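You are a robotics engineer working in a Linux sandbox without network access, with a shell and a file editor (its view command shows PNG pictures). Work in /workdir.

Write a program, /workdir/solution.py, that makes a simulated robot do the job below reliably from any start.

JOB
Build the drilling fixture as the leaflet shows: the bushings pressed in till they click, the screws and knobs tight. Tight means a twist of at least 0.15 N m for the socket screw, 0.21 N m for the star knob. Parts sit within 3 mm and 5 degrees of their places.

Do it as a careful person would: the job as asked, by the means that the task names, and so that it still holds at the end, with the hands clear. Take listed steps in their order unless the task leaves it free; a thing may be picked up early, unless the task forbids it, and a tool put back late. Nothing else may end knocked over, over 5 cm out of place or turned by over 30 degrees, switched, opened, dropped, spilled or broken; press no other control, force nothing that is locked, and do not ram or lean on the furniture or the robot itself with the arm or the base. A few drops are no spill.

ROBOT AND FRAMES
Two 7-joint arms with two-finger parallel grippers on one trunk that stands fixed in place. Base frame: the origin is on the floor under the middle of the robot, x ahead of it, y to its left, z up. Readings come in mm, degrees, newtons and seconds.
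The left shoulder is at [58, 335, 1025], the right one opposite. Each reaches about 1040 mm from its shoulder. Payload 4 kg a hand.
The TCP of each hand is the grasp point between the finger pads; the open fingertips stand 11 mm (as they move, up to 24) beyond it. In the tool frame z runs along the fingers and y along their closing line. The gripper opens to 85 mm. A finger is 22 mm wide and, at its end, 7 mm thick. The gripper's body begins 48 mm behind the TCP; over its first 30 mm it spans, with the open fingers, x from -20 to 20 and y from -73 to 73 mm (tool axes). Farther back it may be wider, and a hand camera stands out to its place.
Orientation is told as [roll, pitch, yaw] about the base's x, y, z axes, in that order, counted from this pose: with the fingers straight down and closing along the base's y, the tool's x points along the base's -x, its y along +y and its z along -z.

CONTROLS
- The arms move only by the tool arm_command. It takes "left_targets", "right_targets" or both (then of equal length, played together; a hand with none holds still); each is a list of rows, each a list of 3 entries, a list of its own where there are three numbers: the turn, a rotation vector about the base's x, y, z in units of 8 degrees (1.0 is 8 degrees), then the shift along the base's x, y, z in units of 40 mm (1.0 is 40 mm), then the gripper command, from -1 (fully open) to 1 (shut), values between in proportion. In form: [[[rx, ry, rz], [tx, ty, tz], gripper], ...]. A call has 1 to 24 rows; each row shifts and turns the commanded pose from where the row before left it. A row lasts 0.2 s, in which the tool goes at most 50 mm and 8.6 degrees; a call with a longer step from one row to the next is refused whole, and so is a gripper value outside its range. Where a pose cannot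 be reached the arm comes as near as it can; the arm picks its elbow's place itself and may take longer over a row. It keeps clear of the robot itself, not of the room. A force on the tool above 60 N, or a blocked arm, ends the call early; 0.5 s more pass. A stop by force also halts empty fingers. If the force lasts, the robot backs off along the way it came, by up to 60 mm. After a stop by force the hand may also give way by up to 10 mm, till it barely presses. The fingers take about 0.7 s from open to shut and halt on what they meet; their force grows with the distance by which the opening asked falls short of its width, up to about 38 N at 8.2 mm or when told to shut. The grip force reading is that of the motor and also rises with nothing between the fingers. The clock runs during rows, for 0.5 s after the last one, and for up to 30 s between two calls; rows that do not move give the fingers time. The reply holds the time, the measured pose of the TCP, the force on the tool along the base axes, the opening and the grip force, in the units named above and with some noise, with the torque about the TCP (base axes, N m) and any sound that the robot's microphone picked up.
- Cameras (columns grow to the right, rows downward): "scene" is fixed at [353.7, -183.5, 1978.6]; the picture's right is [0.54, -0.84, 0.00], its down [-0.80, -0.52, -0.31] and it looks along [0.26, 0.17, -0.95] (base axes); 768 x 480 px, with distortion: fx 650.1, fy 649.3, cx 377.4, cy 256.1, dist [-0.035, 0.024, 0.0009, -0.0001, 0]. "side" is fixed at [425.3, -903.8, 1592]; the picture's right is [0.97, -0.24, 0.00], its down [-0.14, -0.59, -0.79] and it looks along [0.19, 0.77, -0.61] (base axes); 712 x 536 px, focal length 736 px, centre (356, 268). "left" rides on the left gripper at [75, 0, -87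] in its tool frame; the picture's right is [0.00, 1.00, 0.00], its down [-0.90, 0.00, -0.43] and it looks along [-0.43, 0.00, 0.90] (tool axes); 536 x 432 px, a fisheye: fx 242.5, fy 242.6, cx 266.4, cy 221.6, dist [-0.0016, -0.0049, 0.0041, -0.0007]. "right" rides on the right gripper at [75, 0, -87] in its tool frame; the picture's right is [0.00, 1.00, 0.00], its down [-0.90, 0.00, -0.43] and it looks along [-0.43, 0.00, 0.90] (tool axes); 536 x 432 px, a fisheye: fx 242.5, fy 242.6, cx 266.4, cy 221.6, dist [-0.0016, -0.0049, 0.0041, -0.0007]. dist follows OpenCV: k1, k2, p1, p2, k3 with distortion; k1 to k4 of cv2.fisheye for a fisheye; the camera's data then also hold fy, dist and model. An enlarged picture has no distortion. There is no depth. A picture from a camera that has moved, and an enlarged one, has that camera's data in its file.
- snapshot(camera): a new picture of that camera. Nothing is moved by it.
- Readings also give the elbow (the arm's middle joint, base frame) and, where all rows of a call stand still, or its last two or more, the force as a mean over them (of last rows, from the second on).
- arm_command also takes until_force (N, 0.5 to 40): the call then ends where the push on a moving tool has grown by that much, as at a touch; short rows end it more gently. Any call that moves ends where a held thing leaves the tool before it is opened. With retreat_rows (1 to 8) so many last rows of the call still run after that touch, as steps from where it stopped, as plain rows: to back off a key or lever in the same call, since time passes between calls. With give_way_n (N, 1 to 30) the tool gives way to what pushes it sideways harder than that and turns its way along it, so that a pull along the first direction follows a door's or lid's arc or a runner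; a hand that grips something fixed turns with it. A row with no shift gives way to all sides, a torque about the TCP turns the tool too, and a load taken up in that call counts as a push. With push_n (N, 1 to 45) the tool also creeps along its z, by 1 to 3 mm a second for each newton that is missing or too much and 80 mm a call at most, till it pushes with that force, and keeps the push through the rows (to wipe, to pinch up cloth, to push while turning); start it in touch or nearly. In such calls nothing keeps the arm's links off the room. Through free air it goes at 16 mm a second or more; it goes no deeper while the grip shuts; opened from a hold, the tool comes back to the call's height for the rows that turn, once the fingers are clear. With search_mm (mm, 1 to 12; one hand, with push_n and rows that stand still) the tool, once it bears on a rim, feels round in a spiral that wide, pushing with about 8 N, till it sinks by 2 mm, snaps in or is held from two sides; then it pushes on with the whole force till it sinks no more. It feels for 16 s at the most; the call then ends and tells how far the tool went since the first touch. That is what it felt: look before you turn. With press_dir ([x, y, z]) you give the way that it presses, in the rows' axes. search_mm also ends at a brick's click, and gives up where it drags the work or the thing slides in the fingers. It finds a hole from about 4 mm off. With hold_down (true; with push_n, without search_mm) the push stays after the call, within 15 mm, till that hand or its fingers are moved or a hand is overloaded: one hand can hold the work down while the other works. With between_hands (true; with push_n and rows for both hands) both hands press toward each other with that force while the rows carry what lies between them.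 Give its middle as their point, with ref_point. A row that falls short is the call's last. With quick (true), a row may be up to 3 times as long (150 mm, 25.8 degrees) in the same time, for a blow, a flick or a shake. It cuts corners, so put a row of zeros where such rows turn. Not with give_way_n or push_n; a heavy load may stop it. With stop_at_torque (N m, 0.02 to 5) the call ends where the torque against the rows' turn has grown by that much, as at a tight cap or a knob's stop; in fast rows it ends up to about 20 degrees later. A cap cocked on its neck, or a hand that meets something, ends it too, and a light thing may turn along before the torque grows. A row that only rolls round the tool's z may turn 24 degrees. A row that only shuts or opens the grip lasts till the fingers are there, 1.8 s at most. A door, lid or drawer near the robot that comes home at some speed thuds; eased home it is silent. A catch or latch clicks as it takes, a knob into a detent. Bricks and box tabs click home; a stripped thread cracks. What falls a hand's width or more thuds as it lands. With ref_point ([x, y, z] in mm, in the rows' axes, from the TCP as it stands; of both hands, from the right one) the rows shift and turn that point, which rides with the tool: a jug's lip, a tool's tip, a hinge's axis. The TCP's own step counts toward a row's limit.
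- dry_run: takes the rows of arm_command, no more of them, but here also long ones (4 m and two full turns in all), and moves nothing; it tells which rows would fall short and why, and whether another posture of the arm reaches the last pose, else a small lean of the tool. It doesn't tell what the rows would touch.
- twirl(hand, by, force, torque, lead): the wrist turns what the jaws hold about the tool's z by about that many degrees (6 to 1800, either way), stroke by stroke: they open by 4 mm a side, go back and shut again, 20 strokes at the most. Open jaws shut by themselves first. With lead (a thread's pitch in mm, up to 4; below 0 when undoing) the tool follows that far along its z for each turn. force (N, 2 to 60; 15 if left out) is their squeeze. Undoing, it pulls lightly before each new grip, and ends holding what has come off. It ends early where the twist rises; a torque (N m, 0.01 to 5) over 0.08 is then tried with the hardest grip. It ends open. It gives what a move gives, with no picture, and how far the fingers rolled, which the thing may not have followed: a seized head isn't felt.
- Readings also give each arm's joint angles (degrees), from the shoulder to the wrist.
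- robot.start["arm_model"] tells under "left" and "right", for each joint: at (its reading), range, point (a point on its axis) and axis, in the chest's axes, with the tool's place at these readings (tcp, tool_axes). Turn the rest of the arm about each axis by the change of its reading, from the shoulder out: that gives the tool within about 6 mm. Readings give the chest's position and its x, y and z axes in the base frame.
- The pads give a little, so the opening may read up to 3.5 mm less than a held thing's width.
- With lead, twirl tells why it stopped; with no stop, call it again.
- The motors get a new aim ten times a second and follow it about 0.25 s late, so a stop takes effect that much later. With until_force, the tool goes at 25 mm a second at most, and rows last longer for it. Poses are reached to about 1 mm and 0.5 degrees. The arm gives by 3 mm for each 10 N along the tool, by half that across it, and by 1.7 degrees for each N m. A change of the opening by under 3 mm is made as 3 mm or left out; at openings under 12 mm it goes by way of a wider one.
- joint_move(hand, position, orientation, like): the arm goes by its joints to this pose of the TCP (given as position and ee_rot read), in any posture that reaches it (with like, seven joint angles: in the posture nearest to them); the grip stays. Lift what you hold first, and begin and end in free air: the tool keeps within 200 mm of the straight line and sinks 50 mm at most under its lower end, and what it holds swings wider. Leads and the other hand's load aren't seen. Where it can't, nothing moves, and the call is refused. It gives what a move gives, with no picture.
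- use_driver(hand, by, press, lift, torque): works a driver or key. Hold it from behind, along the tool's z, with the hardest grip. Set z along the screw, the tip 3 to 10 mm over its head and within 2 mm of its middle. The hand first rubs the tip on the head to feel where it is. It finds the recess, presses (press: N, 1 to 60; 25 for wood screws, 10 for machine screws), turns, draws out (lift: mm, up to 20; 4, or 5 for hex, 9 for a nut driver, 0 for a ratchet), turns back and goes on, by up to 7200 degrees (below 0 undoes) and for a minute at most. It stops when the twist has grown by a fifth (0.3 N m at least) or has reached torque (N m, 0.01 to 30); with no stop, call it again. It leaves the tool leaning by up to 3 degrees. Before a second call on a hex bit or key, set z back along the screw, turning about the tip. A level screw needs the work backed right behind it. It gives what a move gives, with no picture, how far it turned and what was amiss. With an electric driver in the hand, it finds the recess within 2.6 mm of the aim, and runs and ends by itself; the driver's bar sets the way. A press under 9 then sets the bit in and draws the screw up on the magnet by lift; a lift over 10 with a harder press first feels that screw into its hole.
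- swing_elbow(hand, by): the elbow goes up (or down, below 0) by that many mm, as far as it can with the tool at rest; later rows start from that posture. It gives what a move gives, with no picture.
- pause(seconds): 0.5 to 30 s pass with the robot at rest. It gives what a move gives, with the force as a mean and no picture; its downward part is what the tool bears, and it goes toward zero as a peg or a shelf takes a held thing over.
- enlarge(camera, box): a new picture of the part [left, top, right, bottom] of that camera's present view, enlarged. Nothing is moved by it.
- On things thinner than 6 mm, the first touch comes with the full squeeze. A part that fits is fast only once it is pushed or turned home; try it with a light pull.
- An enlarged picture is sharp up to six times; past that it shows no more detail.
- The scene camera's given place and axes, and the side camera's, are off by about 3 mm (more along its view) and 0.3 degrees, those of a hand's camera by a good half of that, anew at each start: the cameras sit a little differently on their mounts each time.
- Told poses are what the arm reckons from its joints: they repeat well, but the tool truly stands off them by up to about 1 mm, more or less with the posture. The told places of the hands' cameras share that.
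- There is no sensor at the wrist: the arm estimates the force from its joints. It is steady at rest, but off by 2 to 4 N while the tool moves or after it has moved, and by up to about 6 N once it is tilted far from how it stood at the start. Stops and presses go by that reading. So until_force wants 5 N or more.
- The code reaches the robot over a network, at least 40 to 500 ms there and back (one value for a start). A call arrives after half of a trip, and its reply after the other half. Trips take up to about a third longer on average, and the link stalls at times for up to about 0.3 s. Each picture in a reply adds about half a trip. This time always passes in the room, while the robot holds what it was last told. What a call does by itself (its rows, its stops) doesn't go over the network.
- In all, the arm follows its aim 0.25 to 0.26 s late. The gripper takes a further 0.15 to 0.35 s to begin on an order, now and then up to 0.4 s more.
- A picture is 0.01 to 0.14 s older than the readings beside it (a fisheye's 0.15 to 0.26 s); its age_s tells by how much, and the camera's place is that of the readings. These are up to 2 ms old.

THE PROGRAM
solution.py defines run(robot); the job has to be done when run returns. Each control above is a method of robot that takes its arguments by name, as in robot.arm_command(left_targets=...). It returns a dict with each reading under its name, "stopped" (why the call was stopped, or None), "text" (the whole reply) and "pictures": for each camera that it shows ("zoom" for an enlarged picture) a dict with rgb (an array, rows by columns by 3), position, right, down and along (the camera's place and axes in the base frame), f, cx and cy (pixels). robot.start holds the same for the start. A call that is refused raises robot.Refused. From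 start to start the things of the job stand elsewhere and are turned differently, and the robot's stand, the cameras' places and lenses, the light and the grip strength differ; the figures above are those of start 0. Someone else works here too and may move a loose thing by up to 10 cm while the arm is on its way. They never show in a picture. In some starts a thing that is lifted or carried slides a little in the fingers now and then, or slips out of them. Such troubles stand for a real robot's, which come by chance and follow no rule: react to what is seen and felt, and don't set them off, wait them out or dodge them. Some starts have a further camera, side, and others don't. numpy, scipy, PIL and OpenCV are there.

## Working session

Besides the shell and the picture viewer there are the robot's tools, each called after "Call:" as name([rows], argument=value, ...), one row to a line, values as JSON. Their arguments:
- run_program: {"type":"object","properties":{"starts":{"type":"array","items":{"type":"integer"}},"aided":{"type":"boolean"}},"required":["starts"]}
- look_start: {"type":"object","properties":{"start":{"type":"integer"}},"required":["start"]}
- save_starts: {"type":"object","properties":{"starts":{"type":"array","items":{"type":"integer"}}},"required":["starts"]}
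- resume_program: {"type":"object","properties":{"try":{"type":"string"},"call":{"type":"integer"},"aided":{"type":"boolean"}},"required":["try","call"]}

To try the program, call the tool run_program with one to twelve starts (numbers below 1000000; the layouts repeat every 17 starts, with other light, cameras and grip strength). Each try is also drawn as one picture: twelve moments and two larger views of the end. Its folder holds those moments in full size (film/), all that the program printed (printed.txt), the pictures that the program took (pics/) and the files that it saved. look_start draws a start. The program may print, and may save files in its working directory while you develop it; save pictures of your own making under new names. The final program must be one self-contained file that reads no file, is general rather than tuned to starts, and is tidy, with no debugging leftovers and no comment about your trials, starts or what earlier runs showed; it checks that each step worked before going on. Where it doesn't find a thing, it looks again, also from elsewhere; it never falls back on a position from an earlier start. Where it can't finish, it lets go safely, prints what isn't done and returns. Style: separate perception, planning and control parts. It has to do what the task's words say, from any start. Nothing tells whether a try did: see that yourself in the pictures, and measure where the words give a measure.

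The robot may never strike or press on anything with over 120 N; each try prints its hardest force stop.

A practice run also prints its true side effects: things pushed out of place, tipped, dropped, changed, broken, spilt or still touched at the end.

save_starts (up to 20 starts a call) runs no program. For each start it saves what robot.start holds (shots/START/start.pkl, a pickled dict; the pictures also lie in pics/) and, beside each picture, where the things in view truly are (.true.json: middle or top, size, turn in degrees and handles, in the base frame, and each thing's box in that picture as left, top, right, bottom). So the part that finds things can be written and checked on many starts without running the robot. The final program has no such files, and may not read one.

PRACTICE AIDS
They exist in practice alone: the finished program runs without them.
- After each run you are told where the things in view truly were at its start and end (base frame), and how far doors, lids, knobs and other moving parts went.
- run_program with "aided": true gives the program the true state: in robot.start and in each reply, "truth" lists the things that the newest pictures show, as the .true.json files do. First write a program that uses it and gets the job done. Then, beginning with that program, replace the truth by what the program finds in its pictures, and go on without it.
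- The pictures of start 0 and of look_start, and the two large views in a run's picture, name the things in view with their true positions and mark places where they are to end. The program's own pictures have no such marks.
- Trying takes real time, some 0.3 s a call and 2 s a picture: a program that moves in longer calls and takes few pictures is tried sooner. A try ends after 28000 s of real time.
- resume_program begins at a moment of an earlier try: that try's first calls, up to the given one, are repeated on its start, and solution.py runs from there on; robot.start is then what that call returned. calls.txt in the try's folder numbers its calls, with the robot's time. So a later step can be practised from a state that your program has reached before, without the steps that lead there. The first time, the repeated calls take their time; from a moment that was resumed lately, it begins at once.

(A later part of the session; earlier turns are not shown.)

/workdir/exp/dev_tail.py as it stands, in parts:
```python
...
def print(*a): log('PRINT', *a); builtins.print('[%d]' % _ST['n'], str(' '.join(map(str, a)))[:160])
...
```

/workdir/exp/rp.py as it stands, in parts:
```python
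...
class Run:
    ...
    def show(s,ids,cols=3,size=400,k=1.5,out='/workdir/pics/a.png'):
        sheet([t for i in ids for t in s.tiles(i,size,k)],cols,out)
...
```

```bash
cd /workdir; cat src/a_geometry.py src/c_perception.py
```

```text
"""Builds the drilling fixture: bridge, screws, bushings, fence, knobs, stop pin.

Lengths are in mm and angles in degrees. A pose is a 4 x 4 matrix in the base frame.
The file has five parts: geometry, perception, planning, control and the job itself.
"""
import itertools
from contextlib import suppress
from dataclasses import dataclass, replace
from functools import lru_cache, partial

import cv2
import numpy as np
from scipy.optimize import least_squares
from scipy.spatial import ConvexHull, cKDTree
from scipy.spatial.transform import Rotation
from scipy.stats import qmc

# ======================================================================================
# Geometry: poses and the shapes of the parts
# ======================================================================================

EX, EY, UP = np.eye(3)


def unit(v):
    v = np.asarray(v, float)
    return v / np.maximum(np.linalg.norm(v, axis=-1, keepdims=True), 1e-12)


def length(v):
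    return float(np.linalg.norm(v))


def turn(vector):
    """Rotation matrix of a rotation vector."""
    return cv2.Rodrigues(np.radians(np.asarray(vector, float)))[0]


def turn_vector(matrix):
    return Rotation.from_matrix(matrix).as_rotvec(degrees=True)


def angle_between(a, b):
    return np.degrees(np.arccos(np.clip(np.sum(unit(a) * unit(b), axis=-1), -1, 1)))


def signed_angle(a, b, axis):
    return np.degrees(np.arctan2(np.sum(np.cross(a, b) * axis, axis=-1), np.sum(a * b, axis=-1)))


def swing(a, b):
    """The shortest rotation that takes direction a to direction b."""
    axis = np.cross(a, b)
    if length(axis) < 1e-9:
        axis = np.cross(a, EX if abs(a[0]) < 0.9 else EY)
    return turn(unit(axis) * angle_between(a, b))


def pose_of(position=(0, 0, 0), rotation=None):
    pose = np.eye(4)
    pose[:3, 3] = position
    if rotation is not None:
        pose[:3, :3] = rotation
    return pose


def inverse(pose):
    return pose_of(-pose[:3, :3].T @ pose[:3, 3], pose[:3, :3].T)


def apply(pose, points):
    return np.asarray(points, float) @ pose[:3, :3].T + pose[:3, 3]


def shifted(pose, shift):
    return pose_of(pose[:3, 3] + shift, pose[:3, :3])


def turned(pose, rotation, pivot=None):
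    """The pose after a rotation, given in base axes, about a pivot (its own origin if None)."""
    pivot = pose[:3, 3] if pivot is None else pivot
    return pose_of(pivot + rotation @ (pose[:3, 3] - pivot), rotation @ pose[:3, :3])


def levelled(pose):
    return turned(pose, swing(pose[:3, 2], UP))


def pose_gap(a, b):
    """Distance and angle between two poses."""
    return length(a[:3, 3] - b[:3, 3]), length(turn_vector(a[:3, :3] @ b[:3, :3].T))


def line(start, goal, pace, swing_pace=6.0):
    """Evenly spaced poses on the straight way to a goal, without the start."""
    distance, angle = pose_gap(start, goal)
    count = int(max(distance / pace, angle / swing_pace)) + 1
    vector = turn_vector(goal[:3, :3] @ start[:3, :3].T)
    return [shifted(turned(start, turn(t * vector)), t * (goal - start)[:3, 3])
            for t in np.arange(1, count + 1) / count]


def ramp(value, zero, one):
    """Rises from 0 to 1 as the value goes from one bound to the other."""
    return np.clip((value - zero) / (one - zero), 0, 1)


def circle(count):
    angles = np.arange(count) * 2 * np.pi / count
    return np.stack([np.cos(angles), np.sin(angles)], axis=1)


class Solid:
    """An outline swept along z, scaled from level to level and possibly slanting toward x."""

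    def __init__(self, outline, levels, at=(0, 0), tinted=True, slant=0.0):
        self.rings = np.array([np.c_[outline * scale + at + (slant * z, 0), np.full(len(outline), z)]
                               for z, scale in levels])
        self.corners = self.rings.reshape(-1, 3)
        coarse = self.rings[:, ::max(1, len(outline) // 12)].reshape(-1, 3)
        self.planes = np.unique(ConvexHull(coarse).equations.round(5), axis=0)
        self.middle = self.corners.mean(axis=0)
        self.radius = np.linalg.norm(self.corners - self.middle, axis=1).max()
        self.bounds = self.corners.min(axis=0), self.corners.max(axis=0)
        self.tinted = tinted

    def edges(self):
        """Rows of start, end and the normals of the two faces that meet at an edge."""
        here, after = self.rings, np.roll(self.rings, -1, axis=1)
        sides = unit(np.cross(after[1:] - here[:-1], here[1:] - after[:-1]))
        cap = np.broadcast_to(UP, here[:1].shape)
        around = [here, after, np.concatenate([-cap, sides]), np.concatenate([sides, cap])]
        upward = [here[:-1], here[1:], sides, np.roll(sides, 1, axis=1)]
        return np.concatenate([np.stack(e, axis=2).reshape(-1, 4, 3) for e in (around, upward)])

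    def skin(self, spacing):
        """Points all over the surface."""
        low, high = self.bounds
        grid = np.stack(np.meshgrid(*(np.linspace(a, b, int(np.ceil((b - a) / spacing)) + 1)
                                      for a, b in zip(low, high))), axis=-1).reshape(-1, 3)
        depth = -self.distance(grid)
        return grid[(depth > -0.3 * spacing) & (depth < 0.5 * spacing)]

    def distance(self, points):
        """A lower bound of the distance of points from the solid; negative inside."""
        return (points @ self.planes[:, :3].T + self.planes[:, 3]).max(axis=-1)

    def entry(self, starts, ends, shrink=0.0):
        """How far along each segment (0 to 1) it enters the solid; inf where it misses."""
        a = starts @ self.planes[:, :3].T + self.planes[:, 3] + shrink
        b = ends @ self.planes[:, :3].T + self.planes[:, 3] + shrink
        crossing = a / np.where(np.abs(a - b) < 1e-9, 1e-9, a - b)
        enter = np.where((a > 0) & (b <= 0), crossing, 0).max(axis=-1)
        leave = np.where((a <= 0) & (b > 0), crossing, 1).min(axis=-1)
        return np.where(((a > 0) & (b > 0)).any(axis=-1) | (enter >= leave), np.inf, enter)


def box(x, y, z, tinted=True, slant=0.0):
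    outline = np.array([[x[0], y[0]], [x[1], y[0]], [x[1], y[1]], [x[0], y[1]]], float)
    return Solid(outline, [(z[0], 1), (z[1], 1)], tinted=tinted, slant=slant)


def lathe(levels, at=(0, 0), tinted=True):
    return Solid(circle(48), levels, at, tinted)


class Shape:
    """Solids and round holes (x, y, z, radius, facing up or down), with points on their edges."""

    def __init__(self, solids, holes=(), spacing=1.5):
        self.solids = solids
        self.holes = holes
        self.corners = np.concatenate([s.corners for s in solids])
        self.size, self.top = np.ptp(self.corners, axis=0), self.corners[:, 2].max()
        self.middle = self.corners.min(axis=0) + self.size / 2
        self.radius = np.linalg.norm(self.corners - self.middle, axis=1).max()
        edges = [s.edges() for s in solids]
        owner = [np.full(len(e), i) for i, e in enumerate(edges)]
        for x, y, z, radius, facing in holes:
            out = np.c_[circle(20), np.zeros(20)]
            rim, step = out * radius + (x, y, z), 0.1 * np.cross(UP, out)
            edges.append(np.stack([rim - step, rim + step, out * 0 + facing * UP, -out], axis=1))
            owner.append(np.full(len(rim), -1))
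        edges, owner = np.concatenate(edges), np.concatenate(owner)
        spans = edges[:, 1] - edges[:, 0]
        counts = np.diff(np.round(np.cumsum(np.linalg.norm(spans, axis=1)) / spacing), prepend=0).astype(int)
        counts[owner < 0] = 1
        index = np.repeat(np.arange(len(edges)), counts)
        along = np.concatenate([(np.arange(n) + 0.5) / n for n in counts if n])
        self.points = edges[index, 0] + along[:, None] * spans[index]
        self.tangents = unit(spans[index])
        self.faces = edges[index, 2:]
        self.owner = owner[index]
        self.sharp = angle_between(self.faces[:, 0], self.faces[:, 1]) > 40
        self.tinted = np.array([s.tinted for s in solids] + [True])[self.owner]

    def hides(self, points, eye, owner=None, shrink=0.15):
        """Which points (own frame) are hidden from the eye by a solid other than their own."""
        hidden = np.zeros(len(points), bool)
        rays = unit(points - eye)
        for i, solid in enumerate(self.solids):
            near = np.linalg.norm(np.cross(rays, solid.middle - eye), axis=1) < solid.radius - shrink
            if owner is not None:
                near &= owner != i
            if near.any():
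                hidden[near] |= np.isfinite(solid.entry(points[near], eye, shrink))
        return hidden

    def visible_edges(self, eye):
        """Indices of the edge points seen from the eye, and which of them lie on a contour."""
        facing = np.einsum("nfk,nk->nf", self.faces, eye - self.points) > 0
        contour = np.where(self.owner < 0, facing[:, 0], facing[:, 0] != facing[:, 1])
        index = np.flatnonzero(contour | (facing.all(axis=1) & self.sharp))
        index = index[~self.hides(self.points[index], eye, self.owner[index])]
        return index, contour[index]


# ======================================================================================
# Perception: finding shapes in pictures and fitting their edges
# ======================================================================================

DIRECTIONS = circle(16)[:8]     # the directions in which edge strength is mapped
SURE, LIKELY = 0.8, 0.55        # credits at which a sighting needs no rival, and counts at all


class View:
    """An undistorted picture, its camera's pose, and the hands that may stand in the way."""

    def __init__(self, picture, camera, focus, hands=()):
        self.camera = camera
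        self.f = picture["f"]
        self.centre = np.array([picture["cx"], picture["cy"]]) - 0.5
        self.image = cv2.GaussianBlur(picture["rgb"].astype(np.float32) / 255, (0, 0), 0.8)
        self.size = np.array(self.image.shape[1::-1])
        self.scale = self.f / max(apply(inverse(camera), focus)[2], 30)     # pixels per mm
        self.hands = list(hands)
        self.maps = {}

    @property
    def eye(self):
        return self.camera[:3, 3]

    def project(self, points):
        local = apply(inverse(self.camera), points)
        return self.f * local[..., :2] / np.maximum(local[..., 2:], 1) + self.centre

    def rays(self, pixels):
        return unit(np.c_[(pixels - self.centre) / self.f, np.ones(len(pixels))]) @ self.camera[:3, :3].T

    def contains(self, pixels, border=3):
        return ((pixels > border) & (pixels < self.size - 1 - border)).all(axis=-1)

    def likeness(self, colour):
        """For each pixel, from 0 to 1, how well it has a colour; black is judged by its surroundings."""
        if colour not in self.maps:
            hue, saturation, brightness = cv2.split(cv2.cvtColor(self.image, cv2.COLOR_RGB2HSV))
            if colour is BLACK:
                span = int(16 * self.scale) | 1
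                around = cv2.morphologyEx(brightness, cv2.MORPH_CLOSE, np.ones((span, span), np.uint8))
                around = np.minimum(around, 0.45) + 0.02
                like = ramp((brightness + 0.02) / around, 0.75, 0.45) * ramp(brightness * saturation / around, 0.22, 0.12)
            else:
                off = np.abs((hue - np.mean(colour.hue) + 180) % 360 - 180) - np.ptp(colour.hue) / 2
                glare = ramp(brightness, 0.85, 1)
                like = (ramp(off - 12 * glare ** 2, 6, 0)
                        * ramp(saturation * (1 + glare) - colour.saturation[0], -0.12, 0)
                        * ramp(saturation - colour.saturation[1], 0.12, 0)
                        * ramp(brightness - colour.brightness, -0.12, 0))
            self.maps[colour] = like.astype(np.float32)
        return self.maps[colour]

    def edge_strength(self, slack):
        """For each of DIRECTIONS and each pixel, from 0 to 255, how clear an edge runs within slack pixels."""
        if slack not in self.maps:
            smooth = cv2.GaussianBlur(self.image, (0, 0), max(0.5, 0.25 * self.scale))
            dx, dy = (cv2.Sobel(smooth, -1, i, 1 - i, scale=0.25) for i in (1, 0))
            xx, xy, yy = (dx * dx).sum(axis=2), (dx * dy).sum(axis=2), (dy * dy).sum(axis=2)
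            contrast = np.sqrt(xx + yy) * max(1, 0.25 * self.scale) / (smooth.mean(axis=2) + 0.1)
            disc = cv2.getStructuringElement(cv2.MORPH_ELLIPSE, (2 * slack + 1,) * 2)
            clarity = 255 * ramp(contrast, 0.05, 0.25)
            shares = ((c * c * xx + 2 * c * s * xy + s * s * yy) / (xx + yy + 1e-9) for c, s in DIRECTIONS.tolist())
            self.maps[slack] = np.array([cv2.dilate((clarity * ramp(share, 0.7, 0.93)).astype(np.uint8), disc)
                                         for share in shares])
        return self.maps[slack]


def sample(image, pixels):
    pixels = pixels.astype(np.float32)
    return cv2.remap(image, pixels[..., 0], pixels[..., 1], cv2.INTER_LINEAR, borderMode=cv2.BORDER_REPLICATE)


class Outline:
    """The edge points of a thing that a view should show, with their places in the picture."""

    def __init__(self, kind, pose, view, others=(), most=400):
        shape = kind.shape
        index, contour = shape.visible_edges(apply(inverse(pose), view.eye))
        thinned = np.linspace(0, len(index) - 1, min(most, len(index))).astype(int)
        index, contour = index[thinned], contour[thinned]
        points = apply(pose, shape.points[index])
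        pixels = view.project(points)
        shown = view.contains(pixels) if others is not None else np.ones(len(index), bool)
        for other in [] if others is None else list(others) + view.hands:
            into = inverse(other.pose)
            shown[shown] = ~other.kind.shape.hides(apply(into, points[shown]), apply(into, view.eye), shrink=0.8)
        self.kind, self.view = kind, view
        self.share_shown = shown.sum() / max(len(shown), 1)
        index, points, self.pixels = index[shown], points[shown], pixels[shown]
        self.local = shape.points[index]
        self.contour = contour[shown]
        self.bounds_colour = self.contour & shape.tinted[index]
        along = unit(view.project(points + 0.1 * shape.tangents[index] @ pose[:3, :3].T) - self.pixels)
        outward = view.project(points + 0.1 * shape.faces[index].sum(axis=1) @ pose[:3, :3].T) - self.pixels
        across = along[:, ::-1] * (1, -1)
        self.normals = across * np.where((across * outward).sum(axis=1) < 0, -1, 1)[:, None]

    def edges_nearby(self, width, keep=4):
        """Offsets along the normals, in pixels, of the clearest edges within a width, and their clarity."""
        view, count = self.view, len(self.pixels)
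        step = max(0.5, width / 40)
        offsets = np.arange(-width - 2 * step, width + 2.1 * step, step)
        line = self.pixels[:, None] + offsets[:, None] * self.normals[:, None]
        aside = max(1.0, 0.25 * view.scale)
        strips = [sample(view.image, line + k * aside * self.normals[:, None, ::-1] * (1, -1)) for k in (-1, 0, 1)]
        profile = sum(strips) / 3
        slope = np.linalg.norm(profile[:, 2:] - profile[:, :-2], axis=2) / step
        drift = np.linalg.norm(strips[2] - strips[0], axis=2)[:, 2:-2] / aside
        before, here, after = slope[:, :-2], slope[:, 1:-1], slope[:, 2:]
        contrast = here / (profile[:, 2:-2].mean(axis=2) + 0.1)
        clarity = ((here >= before) & (here > after)) * ramp(drift / (here + 1e-6), 0.9, 0.45)
        clarity = clarity * (0.7 * ramp(contrast, 0.04, 0.14) + 0.3 * ramp(contrast, 0.14, 0.5))
        like = sample(view.likeness(self.kind.colour), line)
        reach = int(np.ceil(2 / step))
        like = np.pad(like, ((0, 0), (reach, reach)), mode="edge")
        fall = (like[:, :-2 * reach] - like[:, 2 * reach:])[:, 2:-2]
        clarity = clarity * np.where(self.bounds_colour[:, None], np.interp(fall, (-0.5, 0, 0.5), (0.3, 0.8, 1)), 0.8)
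        places = offsets[2:-2] + 0.5 * step * (before - after) / np.minimum(before - 2 * here + after, -1e-9)
        best = np.argsort(-clarity, axis=1)[:, :keep]
        rows = np.arange(count)[:, None]
        return np.clip(places[rows, best], -2 * width, 2 * width), clarity[rows, best]

    def gradients(self, pose, pivot):
        """Change of each point's offset with a shift of the thing and a turn about a pivot."""
        view, points = self.view, apply(pose, self.local)
        local = apply(inverse(view.camera), points)
        slant = -(self.normals * local[:, :2]).sum(axis=1) / local[:, 2]
        shift = (np.c_[self.normals, slant] * view.f / local[:, 2:]) @ view.camera[:3, :3].T
        return np.c_[shift, np.radians(np.cross(points - pivot, shift))]

    def agreement(self, tolerance=0.4):
        """The share of the points that lie on an edge of the picture."""
        if len(self.pixels) < 12:
            return 0.0
        near = max(1.0, tolerance * self.view.scale)
        offsets, clarity = self.edges_nearby(2 * near)
        found = (ramp(clarity, 0.1, 0.5) * ramp(np.abs(offsets), 1.6 * near, 0.8 * near)).max(axis=1)
        return float(np.average(found, weights=np.where(self.contour, 1, 0.25)))


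def spread(shift, tilt, spin, axes=np.eye(3)):
    """How unsure a pose is: shifts along the axes, tilts about the first two, a spin about the third."""
    sizes = np.r_[np.broadcast_to(shift, 3), np.broadcast_to(tilt, 2), spin]
    return np.kron(np.eye(2), axes) * sizes


def fit(kind, guess, views, doubt, reach, others=()):
    """The pose near a guess at which a thing's edges meet those of the pictures, sought within reach mm."""
    pivot = apply(guess, kind.shape.middle)
    change, pose = np.zeros(6), guess
    while True:
        rows = []
        for view in views:
            outline = Outline(kind, pose, view, others)
            if len(outline.pixels) >= 6:
                width = max(2.0, reach * view.scale)
                rows.append((outline.gradients(pose, apply(pose, kind.shape.middle)) @ doubt,
                             *outline.edges_nearby(width), np.full(len(outline.pixels), width)))
        if not rows:
            return pose
        slopes, offsets, clarity, widths = (np.concatenate(column) for column in zip(*rows))
        step = np.zeros(6)
        for narrowing in np.geomspace(0.7, 0.2, 8):
            blur = np.maximum(widths * narrowing, 0.5)[:, None]
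            weights = clarity * np.exp(-0.5 * ((offsets - (slopes @ step)[:, None]) / blur) ** 2)
            weights = weights ** 2 / ((weights ** 2).sum(axis=1, keepdims=True) + 0.02) / (2 * blur) ** 2
            normal = slopes.T @ (slopes * weights.sum(axis=1, keepdims=True)) + np.eye(6)
            step = np.linalg.solve(normal, slopes.T @ (weights * offsets).sum(axis=1) - change)
        change += step
        twist = doubt @ change
        pose = shifted(turned(guess, turn(twist[3:]), pivot), twist[:3])
        if reach < max(0.6, 1.5 / max(view.scale for view in views)):
            return pose
        reach *= 0.55


def agreement(kind, pose, views, others=()):
    """How well the pictures bear out a pose, from 0 to 1; little of it in view counts against it."""
    outlines = [Outline(kind, pose, view, others) for view in views]
    shown = np.array([o.share_shown for o in outlines])
    scores = np.array([o.agreement() for o in outlines])
    return float(scores @ shown / max(shown.sum(), 1e-6) * np.interp(shown.max(), (0.1, 0.3, 0.8), (0, 0.8, 1)))


def attitudes(kind):
    """Rotations in which a thing may be lying, in steps that suit its size."""
    for tilt in kind.tilts:
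        span = kind.symmetry if tilt % 180 == 0 else 360
        step = 12 if kind.small else 2
        for yaw in range(0, max(span, 1), step):
            yield turn(UP * yaw) @ turn(EX * tilt)


def likely_spots(kind, view, world, step):
    """Points on the known surfaces, step mm apart, over which the picture has the thing's colour."""
    stride = max(1, round(step * view.scale))
    span = max(1, round(min(0.6 * kind.shape.size[:2].min(), 30) * view.scale))
    like = cv2.blur(view.likeness(kind.colour), (span, span))
    pixels = np.argwhere(like[::stride, ::stride] >= (0 if kind is BOARD else 0.35))[:, ::-1] * stride
    rays = view.rays(pixels)
    along, met = world.cast(view.eye, view.eye + 2500 * rays)
    bearing = np.array([not t.kind.small and t.kind is not LEAFLET for t in world.things] + [False])
    usable = bearing[met] & (rays[:, 2] < -0.3)
    return view.eye + 2500 * along[usable, None] * rays[usable]


def edge_scores(kind, view, rotation, middles, step):
    """For each place of its middle, how well the outline of a thing so turned meets edges."""
    strength = view.edge_strength(max(1, round(0.6 * step * view.scale)))
    origins = middles - rotation @ kind.shape.middle
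    outline = Outline(kind, pose_of(origins.mean(axis=0), rotation), view, None, 64)
    direction = np.abs(outline.normals @ DIRECTIONS.T).argmax(axis=1)
    pixels = view.project(origins[:, None] + outline.local @ rotation.T)
    inside = view.contains(pixels)
    u, v = np.moveaxis(np.rint(pixels * inside[..., None]).astype(int), -1, 0)
    return (strength[direction, v, u] * inside).sum(axis=1) / 255 / (inside.sum(axis=1) + 16)


def best_distinct(kind, scored, apart, count):
    """The best poses among (score, middle, rotation) that differ in place or in direction."""
    chosen, axis = [], 2 if kind.small else 1
    for _, middle, rotation in sorted(scored, key=lambda entry: -entry[0]):
        rivals = [r for m, r in chosen if length(m - middle) < apart]
        if len(rivals) < 3 and all(angle_between(r[:, axis], rotation[:, axis]) > 25 for r in rivals):
            chosen.append((middle, rotation))
        if len(chosen) == count:
            break
    return [pose_of(middle - rotation @ kind.shape.middle, rotation) for middle, rotation in chosen]


def rough_poses(kind, view, spots, step, count):
    """The few poses over some spots at which a thing's outline best meets edges."""
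    cells = np.unique(np.floor(spots[:, :2] / (70 * step)), axis=0, return_inverse=True)[1].ravel()
    scored = []
    for cell in np.unique(cells):
        ground = spots[cells == cell]
        upward = (view.eye - ground) / (view.eye - ground)[:, 2:]
        for rotation in attitudes(kind):
            middles = ground - upward * ((kind.shape.corners - kind.shape.middle) @ rotation[2]).min()
            scores = edge_scores(kind, view, rotation, middles, step)
            scored += [(scores[i], middles[i], rotation) for i in np.argsort(-scores)[:3]]
    return best_distinct(kind, scored, 5 * step, count)


def lay_along_sight(kind, pose, eye, world):
    """The resting pose that looks the same from the eye."""
    sight = apply(pose, kind.shape.middle) - eye
    rest = pose
    for _ in range(2):
        rise = (apply(world.settle(kind, rest), kind.shape.middle) - apply(pose, kind.shape.middle))[2]
        rest = shifted(pose, sight * rise / sight[2])
    return world.settle(kind, rest)


def colour_share(kind, pose, view, others=()):
    """How much of the thing's coloured body, as far as it is in view, shows its colour."""
    corners = view.project(apply(pose, kind.shape.corners))
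    low, high = np.maximum(corners.min(axis=0), 0), np.minimum(corners.max(axis=0), view.size - 1)
    pixels = np.stack(np.meshgrid(*np.linspace(low, high, 24).T), axis=-1).reshape(-1, 2)
    ends, into = view.eye + 2500 * view.rays(pixels), inverse(pose)
    entries = np.array([s.entry(apply(into, view.eye), apply(into, ends)) for s in kind.shape.solids])
    tinted = np.array([s.tinted for s in kind.shape.solids])[entries.argmin(axis=0)]
    unhidden = entries.min(axis=0) < World(list(others) + view.hands).cast(view.eye, ends)[0]
    pixels = pixels[tinted & unhidden & view.contains(pixels, 0)]
    return float(sample(view.likeness(kind.colour), pixels[None]).mean()) if len(pixels) else 0.0


def credit(kind, pose, views, others=(), expected=False):
    """How well edges and colour bear out a pose, from 0 to 1; colour counts less if the thing is expected there."""
    colour = max(colour_share(kind, pose, view, others) for view in views)
    weight = np.interp(colour, (0, 0.3), (0.55, 1)) if expected else ramp(colour, 0.1, 0.5)
    return agreement(kind, pose, views, others) * float(weight)


def find(kind, view, world, near=None, within=np.inf):
    """(Credit, pose) of what looks like such a thing at rest, best first."""
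    step = max(1.5 if kind.small else kind.shape.radius / 28, 2 / view.scale)
    spots = likely_spots(kind, view, world, step)
    if near is not None:
        spots = spots[np.linalg.norm((spots - near)[:, :2], axis=1) < within]
    sightings = []
    for pose in rough_poses(kind, view, spots, step, 6):
        if kind in PARTS:
            pose = lay_along_sight(kind, pose, view.eye, world)
        doubt = spread((step, step, 0.3), 1, 10) if kind.small else spread((step, step, 0.5), 0.1, 2)
        pose = fit(kind, pose, [view], doubt, 1.5 * step, world.things)
        sightings.append((credit(kind, pose, [view], world.things), pose))
    return sorted(sightings, key=lambda entry: -entry[0])


def refit(kind, guess, views, doubt, others=()):
    """(Credit, pose) of a thing that may be off a guess by three times the doubt in any respect."""
    step = 2.0 if kind.small else 3.0

    def fitted(start):
        pose = fit(kind, start, views, doubt, 2 * step, others)
        return credit(kind, pose, views, others, True), pose

    best = fitted(guess)
    if best[0] > SURE:
        return best
    offsets = 6 * qmc.Halton(3, scramble=False).random(401)[1:] - 3
    middles = apply(guess, kind.shape.middle) + offsets @ doubt[:3, :3].T
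    scored = []
    for vector in offsets[:40] @ doubt[3:, 3:].T:
        rotation = turn(vector) @ guess[:3, :3]
        scores = sum(edge_scores(kind, view, rotation, middles, step) for view in views)
        scored += [(scores[i], middles[i], rotation) for i in np.argsort(-scores)[:3]]
    return max([best] + [fitted(pose) for pose in best_distinct(kind, scored, step, 5)], key=lambda entry: entry[0])


def solve_mount(cameras, seen):
    """The error of a hand camera's told pose, and the pose of a level thing seen from several sides."""
    marks = np.c_[circle(4) * 75, np.full(4, 18)]
    rough = levelled(seen[0])

    def unpack(x):
        return pose_of(x[:3], turn(x[3:6])), rough @ pose_of(x[6:9], turn(x[9] * UP))

    def misfits(x):
        mount, pose = unpack(x)
        offsets = [apply(camera @ mount @ inverse(camera) @ one, marks) - apply(pose, marks)
                   for camera, one in zip(cameras, seen)]
        return np.r_[np.ravel(offsets), x[:3] / 3, x[3:6] / 0.2]

    return unpack(least_squares(misfits, np.zeros(10), loss="soft_l1").x)
```

```bash
cd /workdir; cat exp/rp.py; cat exp/dev_tail.py; W=170 ./L 016_start24 690 960 | head -150
```

```text
"""Replay helpers: R=Run('011_start4'); name,args,res=R[i]; R.show([i,...])"""
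exec(open('/workdir/exp/off.py').read())
import os
KINDS={k.name:k for k in list(globals().values()) if isinstance(k,Kind)}
class Run:
    def __init__(s,d):
        s.d='/workdir/runs/'+d; s.rec=pickle.load(open(s.d+'/rec.pkl','rb'))
        ns=[int(l.split()[0]) for l in open(s.d+'/calls.txt') if l.split()[3].startswith('enlarge') and 'refus' not in l]
        fs=sorted(glob.glob(s.d+'/pics/*_zoom.png'),key=lambda f:int(os.path.basename(f).split('_')[0]))
        for l in open(s.d+'/log.txt') if d.startswith('015') else ():
            if 'REFUSED' in l: k=int(l[1:].split()[0]); ns=[n+(n>=k) for n in ns]
        s.files=dict(zip(ns,fs)); s.arms={n:Arm(n,[0,0,1024.7]) for n in('left','right')}
        if len(ns)!=len(fs): print('pics',len(ns),len(fs))
    def dec(s,x):
        if isinstance(x,tuple) and x and isinstance(x[0],str):
            if x[0]=='view':
                f=f'{s.d}/v{x[1]}.jpg'; rgb=cv2.imread(s.files.get(x[1],f) if not os.path.exists(f) else f)[...,::-1].copy()
                v=View(dict(x[2],rgb=rgb),x[3],x[4],s.dec(x[5]));v.rgb=rgb;v.truth=x[6];v.n=x[1];return v
            if x[0]=='kind': return gripper(x[2]) if x[1]=='hand' else KINDS[x[1]]
            if x[0]=='thing': return Thing(s.dec(x[1]),x[2],x[3])
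            if x[0]=='world': return World(s.dec(x[1]))
            if x[0]=='arm': return s.arms[x[1]]
        if isinstance(x,list): return [s.dec(e) for e in x]
        return x
    def __getitem__(s,i):
        name,n,a,r=s.rec[i]; return name,s.dec(a),s.dec(r)
    def tiles(s,i,size=400,k=1.5):
        name,a,r=s[i];kind=a[0]
        if name=='find': views,pose,others=[a[1]],r[0][1] if r else None,a[2].things
        elif name in('credit','agreement'): views,pose,others=a[2],a[1],a[3] if len(a)>3 else ()
        elif name=='fit': views,pose,others=a[2],r,a[5] if len(a)>5 else ()
        elif name=='refit': views,pose,others=a[2],r[1],a[4] if len(a)>4 else ()
        if pose is None: return [label(cv2.resize(v.rgb,(size,size)),f'#{i}') for v in views]
        return [label(draw(v,[(kind,pose)],others,(apply(pose,kind.shape.middle),kind.shape.radius*(k if kind.small else 1)),size),f'#{i} {name}') for v in views]
    def show(s,ids,cols=3,size=400,k=1.5,out='/workdir/pics/a.png'):
        sheet([t for i in ids for t in s.tiles(i,size,k)],cols,out)
def sheet(T,cols=3,out='/workdir/pics/a.png'):
    cols=min(cols,len(T));T=T+[T[0]*0]*(-len(T)%cols)
    cv2.imwrite(out,np.vstack([np.hstack(T[i:i+cols]) for i in range(0,len(T),cols)])[...,::-1])
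def P(p): return '%s t%.1f y%.1f' % (p[:3, 3].round(1), angle_between(p[:3, 2], UP), np.degrees(np.arctan2(p[1, 0], p[0, 0])))


# ---- development wrapper (not part of the final program) ----
import builtins, pickle, time, traceback
np.set_printoptions(precision=2, suppress=True, linewidth=200)
_LOG = open('log.txt', 'w'); _REC = []; _ST = {'n': 0, 't': 0, 'depth': 0, 'truth': {}}
def log(*a): builtins.print('[%d %.0fs]' % (_ST['n'], _ST['t']), *a, file=_LOG, flush=True)
def print(*a): log('PRINT', *a); builtins.print('[%d]' % _ST['n'], str(' '.join(map(str, a)))[:160])
def _p(p): return '%s t%.1f y%.1f' % (p[:3, 3].round(1), angle_between(p[:3, 2], UP), np.degrees(np.arctan2(p[1, 0], p[0, 0])))
_do = Rig.do
def _do2(self, control, **a):
    _ST['n'] += 1
    try: r = _do(self, control, **a)
    except Setback as e: _ST['n'] -= 1; log('  REFUSED', e); raise
    _ST['t'] = r.get('t', _ST['t'])
    h = a.get('hand') or ('left' if 'left_targets' in a else 'right')
    ex = {k: str(v)[:200] for k, v in r.items() if not k.startswith(('left_', 'right_', 'chest', 'left joints', 'right joints', 'stopped in')) and k not in ('text', 't', 'truth', 'pictures', 'stopped', 'arm_model')}
    if control == 'enlarge': _ST['truth'] = r.get('truth')
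    elif control == 'pause': pass
    elif control == 'dry_run':
        if any('fall short' in k for k in r): log('  DRY', ex)
    else:
        o = {k: v for k, v in a.items() if 'targets' not in k and k not in ('hand', 'position', 'orientation', 'like')}
        log('   .', control[:5], h[0], len(a.get(h + '_targets', [])), o or '', r[h + '_position'], r[h + '_ee_rot'], 'F', r[h + '_contact_force'], 'T', r[h + '_torque'], 'g', r[h + '_finger_gap'], 'q', np.round(r[h + '_joint angles']).astype(int), ('STOP ' + str(r['stopped'])[:90]) if r['stopped'] else '', ex or '')
    return r
Rig.do = _do2
_vi = View.__init__
def _vi2(self, picture, camera, focus, hands=()):
    _vi(self, picture, camera, focus, hands); self.n, self.focus, self.truth = _ST['n'], focus, _ST['truth']
    self.meta = {k: picture[k] for k in ('f', 'cx', 'cy')}
View.__init__ = _vi2
def _enc(x):
    if isinstance(x, View): return ('view', x.n, x.meta, x.camera.copy(), x.focus, _enc(x.hands), x.truth)
    if isinstance(x, Kind): return ('kind', x.name, round(2 * x.shape.solids[0].bounds[0][1]))
    if isinstance(x, Thing): return ('thing', _enc(x.kind), x.pose.copy(), x.built_in)
    if isinstance(x, World): return ('world', _enc(x.things))
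    if isinstance(x, Arm): return ('arm', x.name)
    if isinstance(x, Transfer): return None
    if isinstance(x, (list, tuple)): return [_enc(e) for e in x]
    return x
def _wrap(name, show):
    f = globals()[name]
    def g(*a):
        e = _enc(a) if _ST['depth'] == 0 else None
        _ST['depth'] += 1; t = time.process_time()
        try: r = f(*a)
        finally: _ST['depth'] -= 1
        if _ST['depth'] == 0:
            _REC.append((name, _ST['n'], e, _enc(r))); s = show(a, r)
            if s: log('  #%d' % (len(_REC) - 1), name, s, '(%.1fs)' % (time.process_time() - t))
        return r
    globals()[name] = g
def _d(k, a, b): return 'd%s a%.1f' % (apply(b, k.shape.middle) - apply(a, k.shape.middle), pose_gap(a, b)[1])
_wrap('fit', lambda a, r: a[0].name + ' ' + _p(r) + ' ' + _d(a[0], a[1], r))
_wrap('refit', lambda a, r: '%s %.2f %s %s' % (a[0].name, r[0], _p(r[1]), _d(a[0], a[1], r[1])))
_wrap('credit', lambda a, r: '%s %.2f' % (a[0].name, r))
_wrap('agreement', lambda a, r: '%s %.2f' % (a[0].name, r))
_wrap('find', lambda a, r: '%s %s %s' % (a[0].name, np.array([s for s, _ in r[:3]]), _p(r[0][1])) if r and r[0][0] > .35 else '')
_wrap('plan_transfer', lambda a, r: 'NONE' if r.arm is None else '%s %s c%.1f fit=%d exact=%d w%.1f/%.1f pick %s put %s' % (a[0].kind.name, r.arm.name, r.cost, r.fitting, r.grasp.exact, r.grasp.width, r.grasp.opening, _p(r.pick), _p(r.put)))
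_wrap('plan_route', lambda a, r: 'NONE' if r is None else '')
_wrap('solve_mount', lambda a, r: '%s %s base %s' % (r[0][:3, 3], turn_vector(r[0][:3, :3]), _p(r[1])))
def _trace(cls, *names):
    for name in names:
        def g(self, *a, f=getattr(cls, name), name=name):
            log('>>', name, *[getattr(x, 'name', None) or x.kind.name for x in a if isinstance(x, (Seat, Thing, Hand, Kind))])
            r = f(self, *a)
            if name == 'seated': log('  SEATED', a[0].name, None if r is None else _p(r))
            return r
        setattr(cls, name, g)
_trace(Job, 'mount', 'fetch', 'lay_down', 'insert', 'slide_base', 'press', 'tighten', 'let_go', 'push')
_tb = Hand.twist_borne
def _tb2(self, a): r = _tb(self, a); log('  TWIST %.2f' % r); return r
Hand.twist_borne = _tb2
_STATES = {}
_pe0 = Job.persist
def _pe1(self, step, *a):
    def step2():
        _STATES[_ST['n']] = dict(things=_enc(self.world.things), err=[c.error for c in (self.rig.overhead, *(h.camera for h in self.rig.hands))], opening=[h.opening for h in self.rig.hands],
            parts={SEATS.index(s): self.world.things.index(t) for s, t in self.parts.items()}, finished=[SEATS.index(s) for s in self.finished], home=self.base_home)
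        pickle.dump(_STATES, open('states.pkl', 'wb')); log('STATE')
        return step()
    return _pe0(self, step2, *a)
Job.persist = _pe1
_trace(Lookout, 'calibrate', 'review', 'search', 'measure', 'confirm', 'measure_load', 'seated', 'inspect')
_run = run
def run(robot):
    t = time.time()
    try: _run(robot)
    except Exception: print('CRASH'); log(traceback.format_exc()); builtins.print(traceback.format_exc()[-700:])
    pickle.dump(_REC, open('rec.pkl', 'wb')); print('real %.0f cpu %.0f sim %.0f MB %d' % (time.time() - t, time.process_time(), _ST['t'], __import__('resource').getrusage(0).ru_maxrss / 1000))
[692] >> insert right green bushing
[698] #460 fit base [623.9 47.2 749.9] t0.0 y-0.0 d[ 0.54 -0.31 0.68] a0.0
[699] #461 fit base [623.3 49.2 749. ] t0.1 y0.0 d[-0.17 1.73 -0.23] a0.1
[699] >> measure_load right
[701] #462 refit green bushing 0.87 [603.6 8.6 834.4] t1.0 y-135.2 d[ 0.02 -0.97 -0.2 ] a0.3
[706] >> measure_load right
[709] #463 refit green bushing 0.89 [604.2 8.7 820.8] t0.6 y-135.1 d[ 0.46 -0.27 0.13] a0.1
[715] >> seated green bushing green bushing
[715] #464 refit green bushing 0.95 [604. 9.5 804.8] t0.4 y-135.1 d[ 0.12 0.24 -4.87] a0.4
[715] SEATED green bushing [0.1 0.2 0.8] t0.4 y-135.1
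[715] >> press green bushing
[723] #467 fit base [622.9 48.6 749. ] t0.1 y-0.0 d[-0.48 1.09 -0.2 ] a0.1
[724] >> seated green bushing green bushing
[724] #468 refit green bushing 0.98 [602.9 10.6 804. ] t0.1 y-131.8 d[ 0.04 0.03 -0.05] a3.3
[724] SEATED green bushing [0. 0. 1.1] t0.1 y-131.8
[726] . arm_c l 8 uf8 [603.5, 10.7, 837.8] [0.2, 0.2, 149.7] F [-0.4, 3.0, 2.3] g 0.0 q [ 25 55 -12 59 10 67 -6] STOP stopped in row 8 (left hand): the force on the tool 
[729] STATE
[729] >> mount green bushing
[729] >> press green bushing
[734] #470 fit base [623.6 47.7 749.1] t0.1 y0.1 d[ 0.23 0.2 -0.13] a0.2
[735] >> seated green bushing green bushing
[735] #471 refit green bushing 0.98 [603.6 9.6 802.8] t0.1 y-131.1 d[ 0. 0.02 -1.49] a0.7
[735] SEATED green bushing [ 0. 0. -0.2] t0.0 y-131.2
[735] STATE
[735] >> mount fence
[735] >> review
[740] #473 refit base 0.96 [624. 47.1 749.2] t0.0 y0.1 d[ 0.59 -0.42 0. ] a0.1
[741] #474 fit fence [866.4 169.9 748.4] t1.1 y177.8 d[ 0.16 -0.23 -0. ] a1.1
[741] #475 credit fence 0.87
[742] #476 fit star knob [730.5 395.1 749. ] t1.2 y26.4 d[ 0.14 -0.29 0. ] a0.6
[742] #477 credit star knob 0.98
[743] #478 fit star knob [820.4 367.6 749.1] t1.0 y40.4 d[ 0.28 -0.26 0. ] a0.2
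[743] #479 credit star knob 0.93
[744] #480 fit stop pin [ 747.5 -145.1 771. ] t0.3 y3.8 d[ 0.22 -0.23 0. ] a0.7
[744] #481 credit stop pin 0.96
[744] >> fetch fence
[744] #482 plan_transfer fence left c5.3 fit=0 exact=0 w31.4/39.0 pick [858.3 170.6 780.5] t159.0 y-91.8 put [615.8 350.2 783.2] t159.0 y60.0
[744] >> measure fence left
[753] #485 find fence [0.94 0.93 0.29] [867. 170.6 747.2] t0.1 y-1.7
[753] #486 fit fence [866.5 170.9 747.5] t1.3 y178.3 d[ 0.35 0.46 -0.97] a1.3
[753] #487 fit fence [866.2 170.9 747.5] t2.1 y-1.7 d[-0.44 0.19 0.3 ] a2.1
[753] #488 fit fence [866.5 170.9 747.5] t1.3 y178.3 d[-0.29 0.19 0.25] a1.3
[753] #489 fit fence [864.4 171. 748.2] t6.5 y178.3 d[-4.1 0.67 4.23] a11.6
[753] #490 fit fence [871.5 169.8 747.2] t30.9 y178.5 d[ 2.92 -0.35 1.77] a12.9
[753] #491 fit fence [872.1 169.2 744.9] t32.9 y-1.1 d[ 2.56 -1.02 0.43] a15.0
[753] #492 fit fence [860.2 169.4 743.1] t30.3 y-3.5 d[-4.61 -0.97 -1.04] a12.5
[753] #493 fit fence [860.3 169.4 743. ] t30.3 y176.5 d[-4.59 -0.99 -1.12] a12.5
[753] #494 fit fence [871.8 169.7 746.5] t32.0 y178.6 d[ 2.33 -0.7 2.17] a14.0
[753] #495 credit fence 0.89
[753] #496 credit fence 0.84
[753] #497 credit fence 0.89
[753] #498 credit fence 0.72
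[753] #499 credit fence 0.51
[753] #500 credit fence 0.52
[753] #501 credit fence 0.57
[753] #502 credit fence 0.57
[753] #503 credit fence 0.51
[753] #504 refit fence 0.89 [866.5 170.9 747.5] t1.4 y178.3 d[-0.01 -0.01 0. ] a0.0
[753] #505 plan_transfer NONE
[753] STATE
[753] >> review
[758] #507 refit base 0.96 [624. 47.1 749.2] t0.0 y0.1 d[ 0.59 -0.42 0. ] a0.1
[759] #508 fit fence [866.7 170.1 747.5] t1.1 y178.0 d[ 0.2 -0.62 0. ] a1.1
[759] #509 credit fence 0.90
[760] #510 fit star knob [730.5 395.1 749. ] t1.2 y26.4 d[ 0.15 -0.29 0. ] a0.6
[760] #511 credit star knob 0.99
[761] #512 fit star knob [820.4 367.6 749.1] t1.1 y40.4 d[ 0.27 -0.25 0. ] a0.3
[761] #513 credit star knob 0.93
[762] #514 fit stop pin [ 747.5 -145.1 771. ] t0.3 y3.8 d[ 0.22 -0.23 0. ] a0.7
[762] #515 credit stop pin 0.96
[762] >> slide_base
[762] >> push fence
[770] PRINT Setback: the fingers cannot get at the fence.
[770] >> let_go
[775] #518 refit base 0.96 [624. 47.1 749.2] t0.0 y0.1 d[ 0.58 -0.42 0. ] a0.1
[775] STATE
[775] >> mount fence
[775] >> review
[776] #519 refit base 0.96 [624. 47.1 749.2] t0.0 y0.1 d[ 0.59 -0.42 0. ] a0.1
[777] #520 fit fence [812.1 172. 747.5] t2.2 y177.6 d[1.88 0.44 0. ] a1.4
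[777] #521 credit fence 0.50
[778] #522 fit star knob [730.5 395.1 749. ] t1.2 y26.4 d[ 0.14 -0.29 0. ] a0.6
[778] #523 credit star knob 0.99
[779] #524 fit star knob [820.4 367.6 749.1] t1.1 y40.4 d[ 0.27 -0.24 0. ] a0.3
[779] #525 credit star knob 0.94
[780] #526 fit stop pin [ 747.4 -145.1 771. ] t0.3 y3.7 d[ 0.21 -0.24 0. ] a0.7
[780] #527 credit stop pin 0.96
[790] #528 find fence [0.55 0.49 0.41] [ 701.6 -128.9 771.1] t0.1 y90.2
[790] #529 find fence [0.81 0.8 0.54] [814.1 172. 748.5] t0.0 y179.0
[790] #530 find fence [0.53 0.5 0.41] [ 701.6 -128.8 771.1] t0.1 y90.2
[790] #531 find fence [0.38 0.37 0.36] [554.3 48.9 767.3] t0.0 y177.8
[790] #532 find fence [0.53 0.41 0.29] [ 715.5 -128.7 771.1] t0.1 y90.2
[790] #533 find fence [0.82 0.81 0.38] [814. 172. 748.5] t0.0 y179.0
[790] #534 find fence [0.43 0.38 0.33] [ 701.5 -128.8 771.1] t0.1 y90.2
[790] #536 find fence [0.49 0.48 0.38] [ 715.7 -149.6 771.1] t0.0 y90.2
[791] #538 find fence [0.84 0.83 0.28] [814.1 172. 748.4] t0.0 y179.0
[791] >> fetch fence
[791] #539 plan_transfer fence left c4.7 fit=0 exact=0 w31.9/38.4 pick [807.6 172.1 779.4] t162.0 y-91.0 put [673.1 351.2 782.2] t162.0 y-60.0
[791] >> measure fence left
[800] #542 find fence [0.91 0.91 0.26] [814.4 172.7 747.3] t0.1 y-0.9
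[800] #543 fit fence [813.7 172.8 747.5] t1.5 y179.0 d[-0.12 0.71 -0.83] a1.5
[800] #544 fit fence [813.7 172.8 747.5] t1.4 y-1.0 d[-0.41 0.06 0.19] a1.4
[800] #545 fit fence [813.7 172.8 747.5] t1.5 y179.0 d[-0.42 0.07 0.21] a1.4
[800] #546 fit fence [813.7 172.8 747.5] t1.6 y179.0 d[-3.53 0.78 3.7 ] a16.5
[800] #547 fit fence [816.4 173.1 758.4] t28.3 y178.9 d[ 0.52 1.06 13.3 ] a10.3
[800] #548 fit fence [819. 171.1 745.9] t32.1 y-0.2 d[ 2.17 -0.99 1.38] a14.2
[800] #549 fit fence [805.1 173. 752. ] t34.9 y-0.8 d[-6.44 0.22 7.22] a16.9
[800] #550 fit fence [805.1 173. 752. ] t34.8 y179.2 d[-6.43 0.19 7.23] a16.8
[800] #551 fit fence [816.4 171.9 758.2] t27.9 y179.7 d[ 0.3 -0.29 14.12] a10.0
[800] #552 credit fence 0.92
[800] #553 credit fence 0.93
[800] #554 credit fence 0.93
[800] #555 credit fence 0.92
[800] #556 credit fence 0.54
[800] #557 credit fence 0.41
[800] #558 credit fence 0.56
[800] #559 credit fence 0.56
[800] #560 credit fence 0.54
[800] #561 refit fence 0.93 [813.7 172.8 747.5] t1.5 y179.0 d[0. 0. 0.] a0.0
[800] #562 plan_transfer NONE
[800] STATE
[800] >> review
[804] . joint l 0 [319.4, 600.5, 1079.1] [-0.3, -0.1, -134.2] F [-1.2, 1.9, -1.6] g 0.0 q [-84 14 -48 89 11 82 -11] 
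[806] #564 refit base 0.96 [624. 47.1 749.2] t0.0 y0.1 d[ 0.58 -0.42 0. ] a0.1
[807] #565 fit fence [814.1 171.9 747.5] t1.0 y178.8 d[ 0.29 -0.66 0. ] a1.2
[807] #566 credit fence 0.89
[808] #567 fit star knob [730.5 395.1 749. ] t1.3 y26.4 d[ 0.13 -0.3 0. ] a0.7
[808] #568 credit star knob 0.99
[809] #569 fit star knob [820.4 367.6 749.1] t1.0 y40.4 d[ 0.28 -0.25 0. ] a0.3
[809] #570 credit star knob 0.93
[810] #571 fit stop pin [ 747.5 -145.1 771. ] t0.3 y3.8 d[ 0.22 -0.23 0. ] a0.7
[810] #572 credit stop pin 0.96
[810] >> slide_base
[810] >> push fence
[810] PRINT Setback: the fence cannot be pushed along.
[810] >> let_go
[811] #573 refit base 0.96 [624. 47.1 749.2] t0.0 y0.1 d[ 0.58 -0.42 0. ] a0.1
[811] STATE
[811] >> mount fence
[811] >> review
[812] #574 refit base 0.96 [624. 47.1 749.2] t0.0 y0.1 d[ 0.58 -0.42 0. ] a0.1
[813] #575 fit fence [814.1 171.9 747.5] t1.0 y178.8 d[ 0.28 -0.66 0. ] a1.2
[813] #576 credit fence 0.89
[814] #577 fit star knob [730.5 395.1 749. ] t1.3 y26.4 d[ 0.13 -0.29 0. ] a0.7
[814] #578 credit star knob 0.99
[815] #579 fit star knob [820.4 367.6 749.1] t1.0 y40.4 d[ 0.28 -0.24 0. ] a0.3
[815] #580 credit star knob 0.94
[816] #581 fit stop pin [ 747.5 -145.1 771. ] t0.3 y3.8 d[ 0.21 -0.24 0. ] a0.7
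[816] #582 credit stop pin 0.96
[816] >> fetch fence
```

```bash
cd /workdir; W=170 ./L 016_start24 816 960 | grep -E "plan_transfer|PRINT|refit fence|>> (push|lay_down|insert|fetch)"; ls runs/016_start24; ls runs/016_start24/film
```

```text
[816] >> fetch fence
[816] #583 plan_transfer NONE
[825] #605 refit fence 0.97 [814.6 172.3 747.6] t1.2 y-1.0 d[ 0.31 -0.04 -0.03] a1.7
[825] #606 plan_transfer NONE
[834] >> push fence
[834] PRINT Setback: the fence cannot be pushed along.
[840] >> fetch fence
[840] #627 plan_transfer NONE
[849] #649 refit fence 0.90 [813.5 172.4 747.7] t1.9 y179.0 d[-0.51 0.04 0.07] a2.8
[849] #650 plan_transfer NONE
[858] >> push fence
[858] PRINT Setback: the fence cannot be pushed along.
[864] >> fetch fence
[864] #671 plan_transfer NONE
[873] #693 refit fence 0.91 [813.8 172.5 747.8] t0.9 y-0.9 d[-0.61 0.06 0.07] a3.4
[873] #694 plan_transfer NONE
[882] >> push fence
[882] PRINT Setback: the fence cannot be pushed along.
[888] >> fetch fence
[888] #715 plan_transfer NONE
[897] #737 refit fence 0.97 [814.3 172.8 747.8] t0.5 y-1.0 d[ 0. -0. 0.] a0.0
[897] #738 plan_transfer NONE
[906] >> push fence
[906] PRINT Setback: the fence cannot be pushed along.
[912] >> fetch fence
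[912] #759 plan_transfer NONE
[921] #781 refit fence 0.97 [814.6 172.8 747.3] t0.8 y-1.0 d[-0.01 0. 0. ] a0.1
[921] #782 plan_transfer NONE
[931] >> push fence
[931] PRINT Setback: the fence cannot be pushed along.
[937] >> fetch fence
[937] #803 plan_transfer NONE
[946] #825 refit fence 0.90 [813.6 172.4 747.5] t1.8 y-0.9 d[-0.18 0.03 0.05] a1.0
[946] #826 plan_transfer NONE
[955] >> push fence
[955] PRINT Setback: the fence cannot be pushed along.
[955] PRINT Giving up: the fence cannot be pushed along.
[960] >> fetch fence
[960] #846 plan_transfer NONE
calls.txt
film
film.png
log.txt
pics
printed.txt
rec.pkl
solution.py
states.pkl
00_0s.png
01_48s.png
02_88s.png
03_168s.png
04_232s.png
05_366s.png
06_507s.png
07_935s.png
08_1164s.png
09_1434s.png
10_1680s.png
11_1982s.png
```

```bash
cd /workdir; export OMP_NUM_THREADS=1; cat > /tmp/q1.py <<'E'
exec(open('/workdir/exp/rp.py').read())
R=Run('016_start24')
ids=[i for i,r in enumerate(R.rec) if r[0]=='refit' and r[2][0][1]=='fence']
print(ids)
R.show([504,561,ids[-1]],cols=3,size=500)
E
python3 /tmp/q1.py
```

```text
[504, 561, 605, 649, 693, 737, 781, 825, 868, 903, 938]
```

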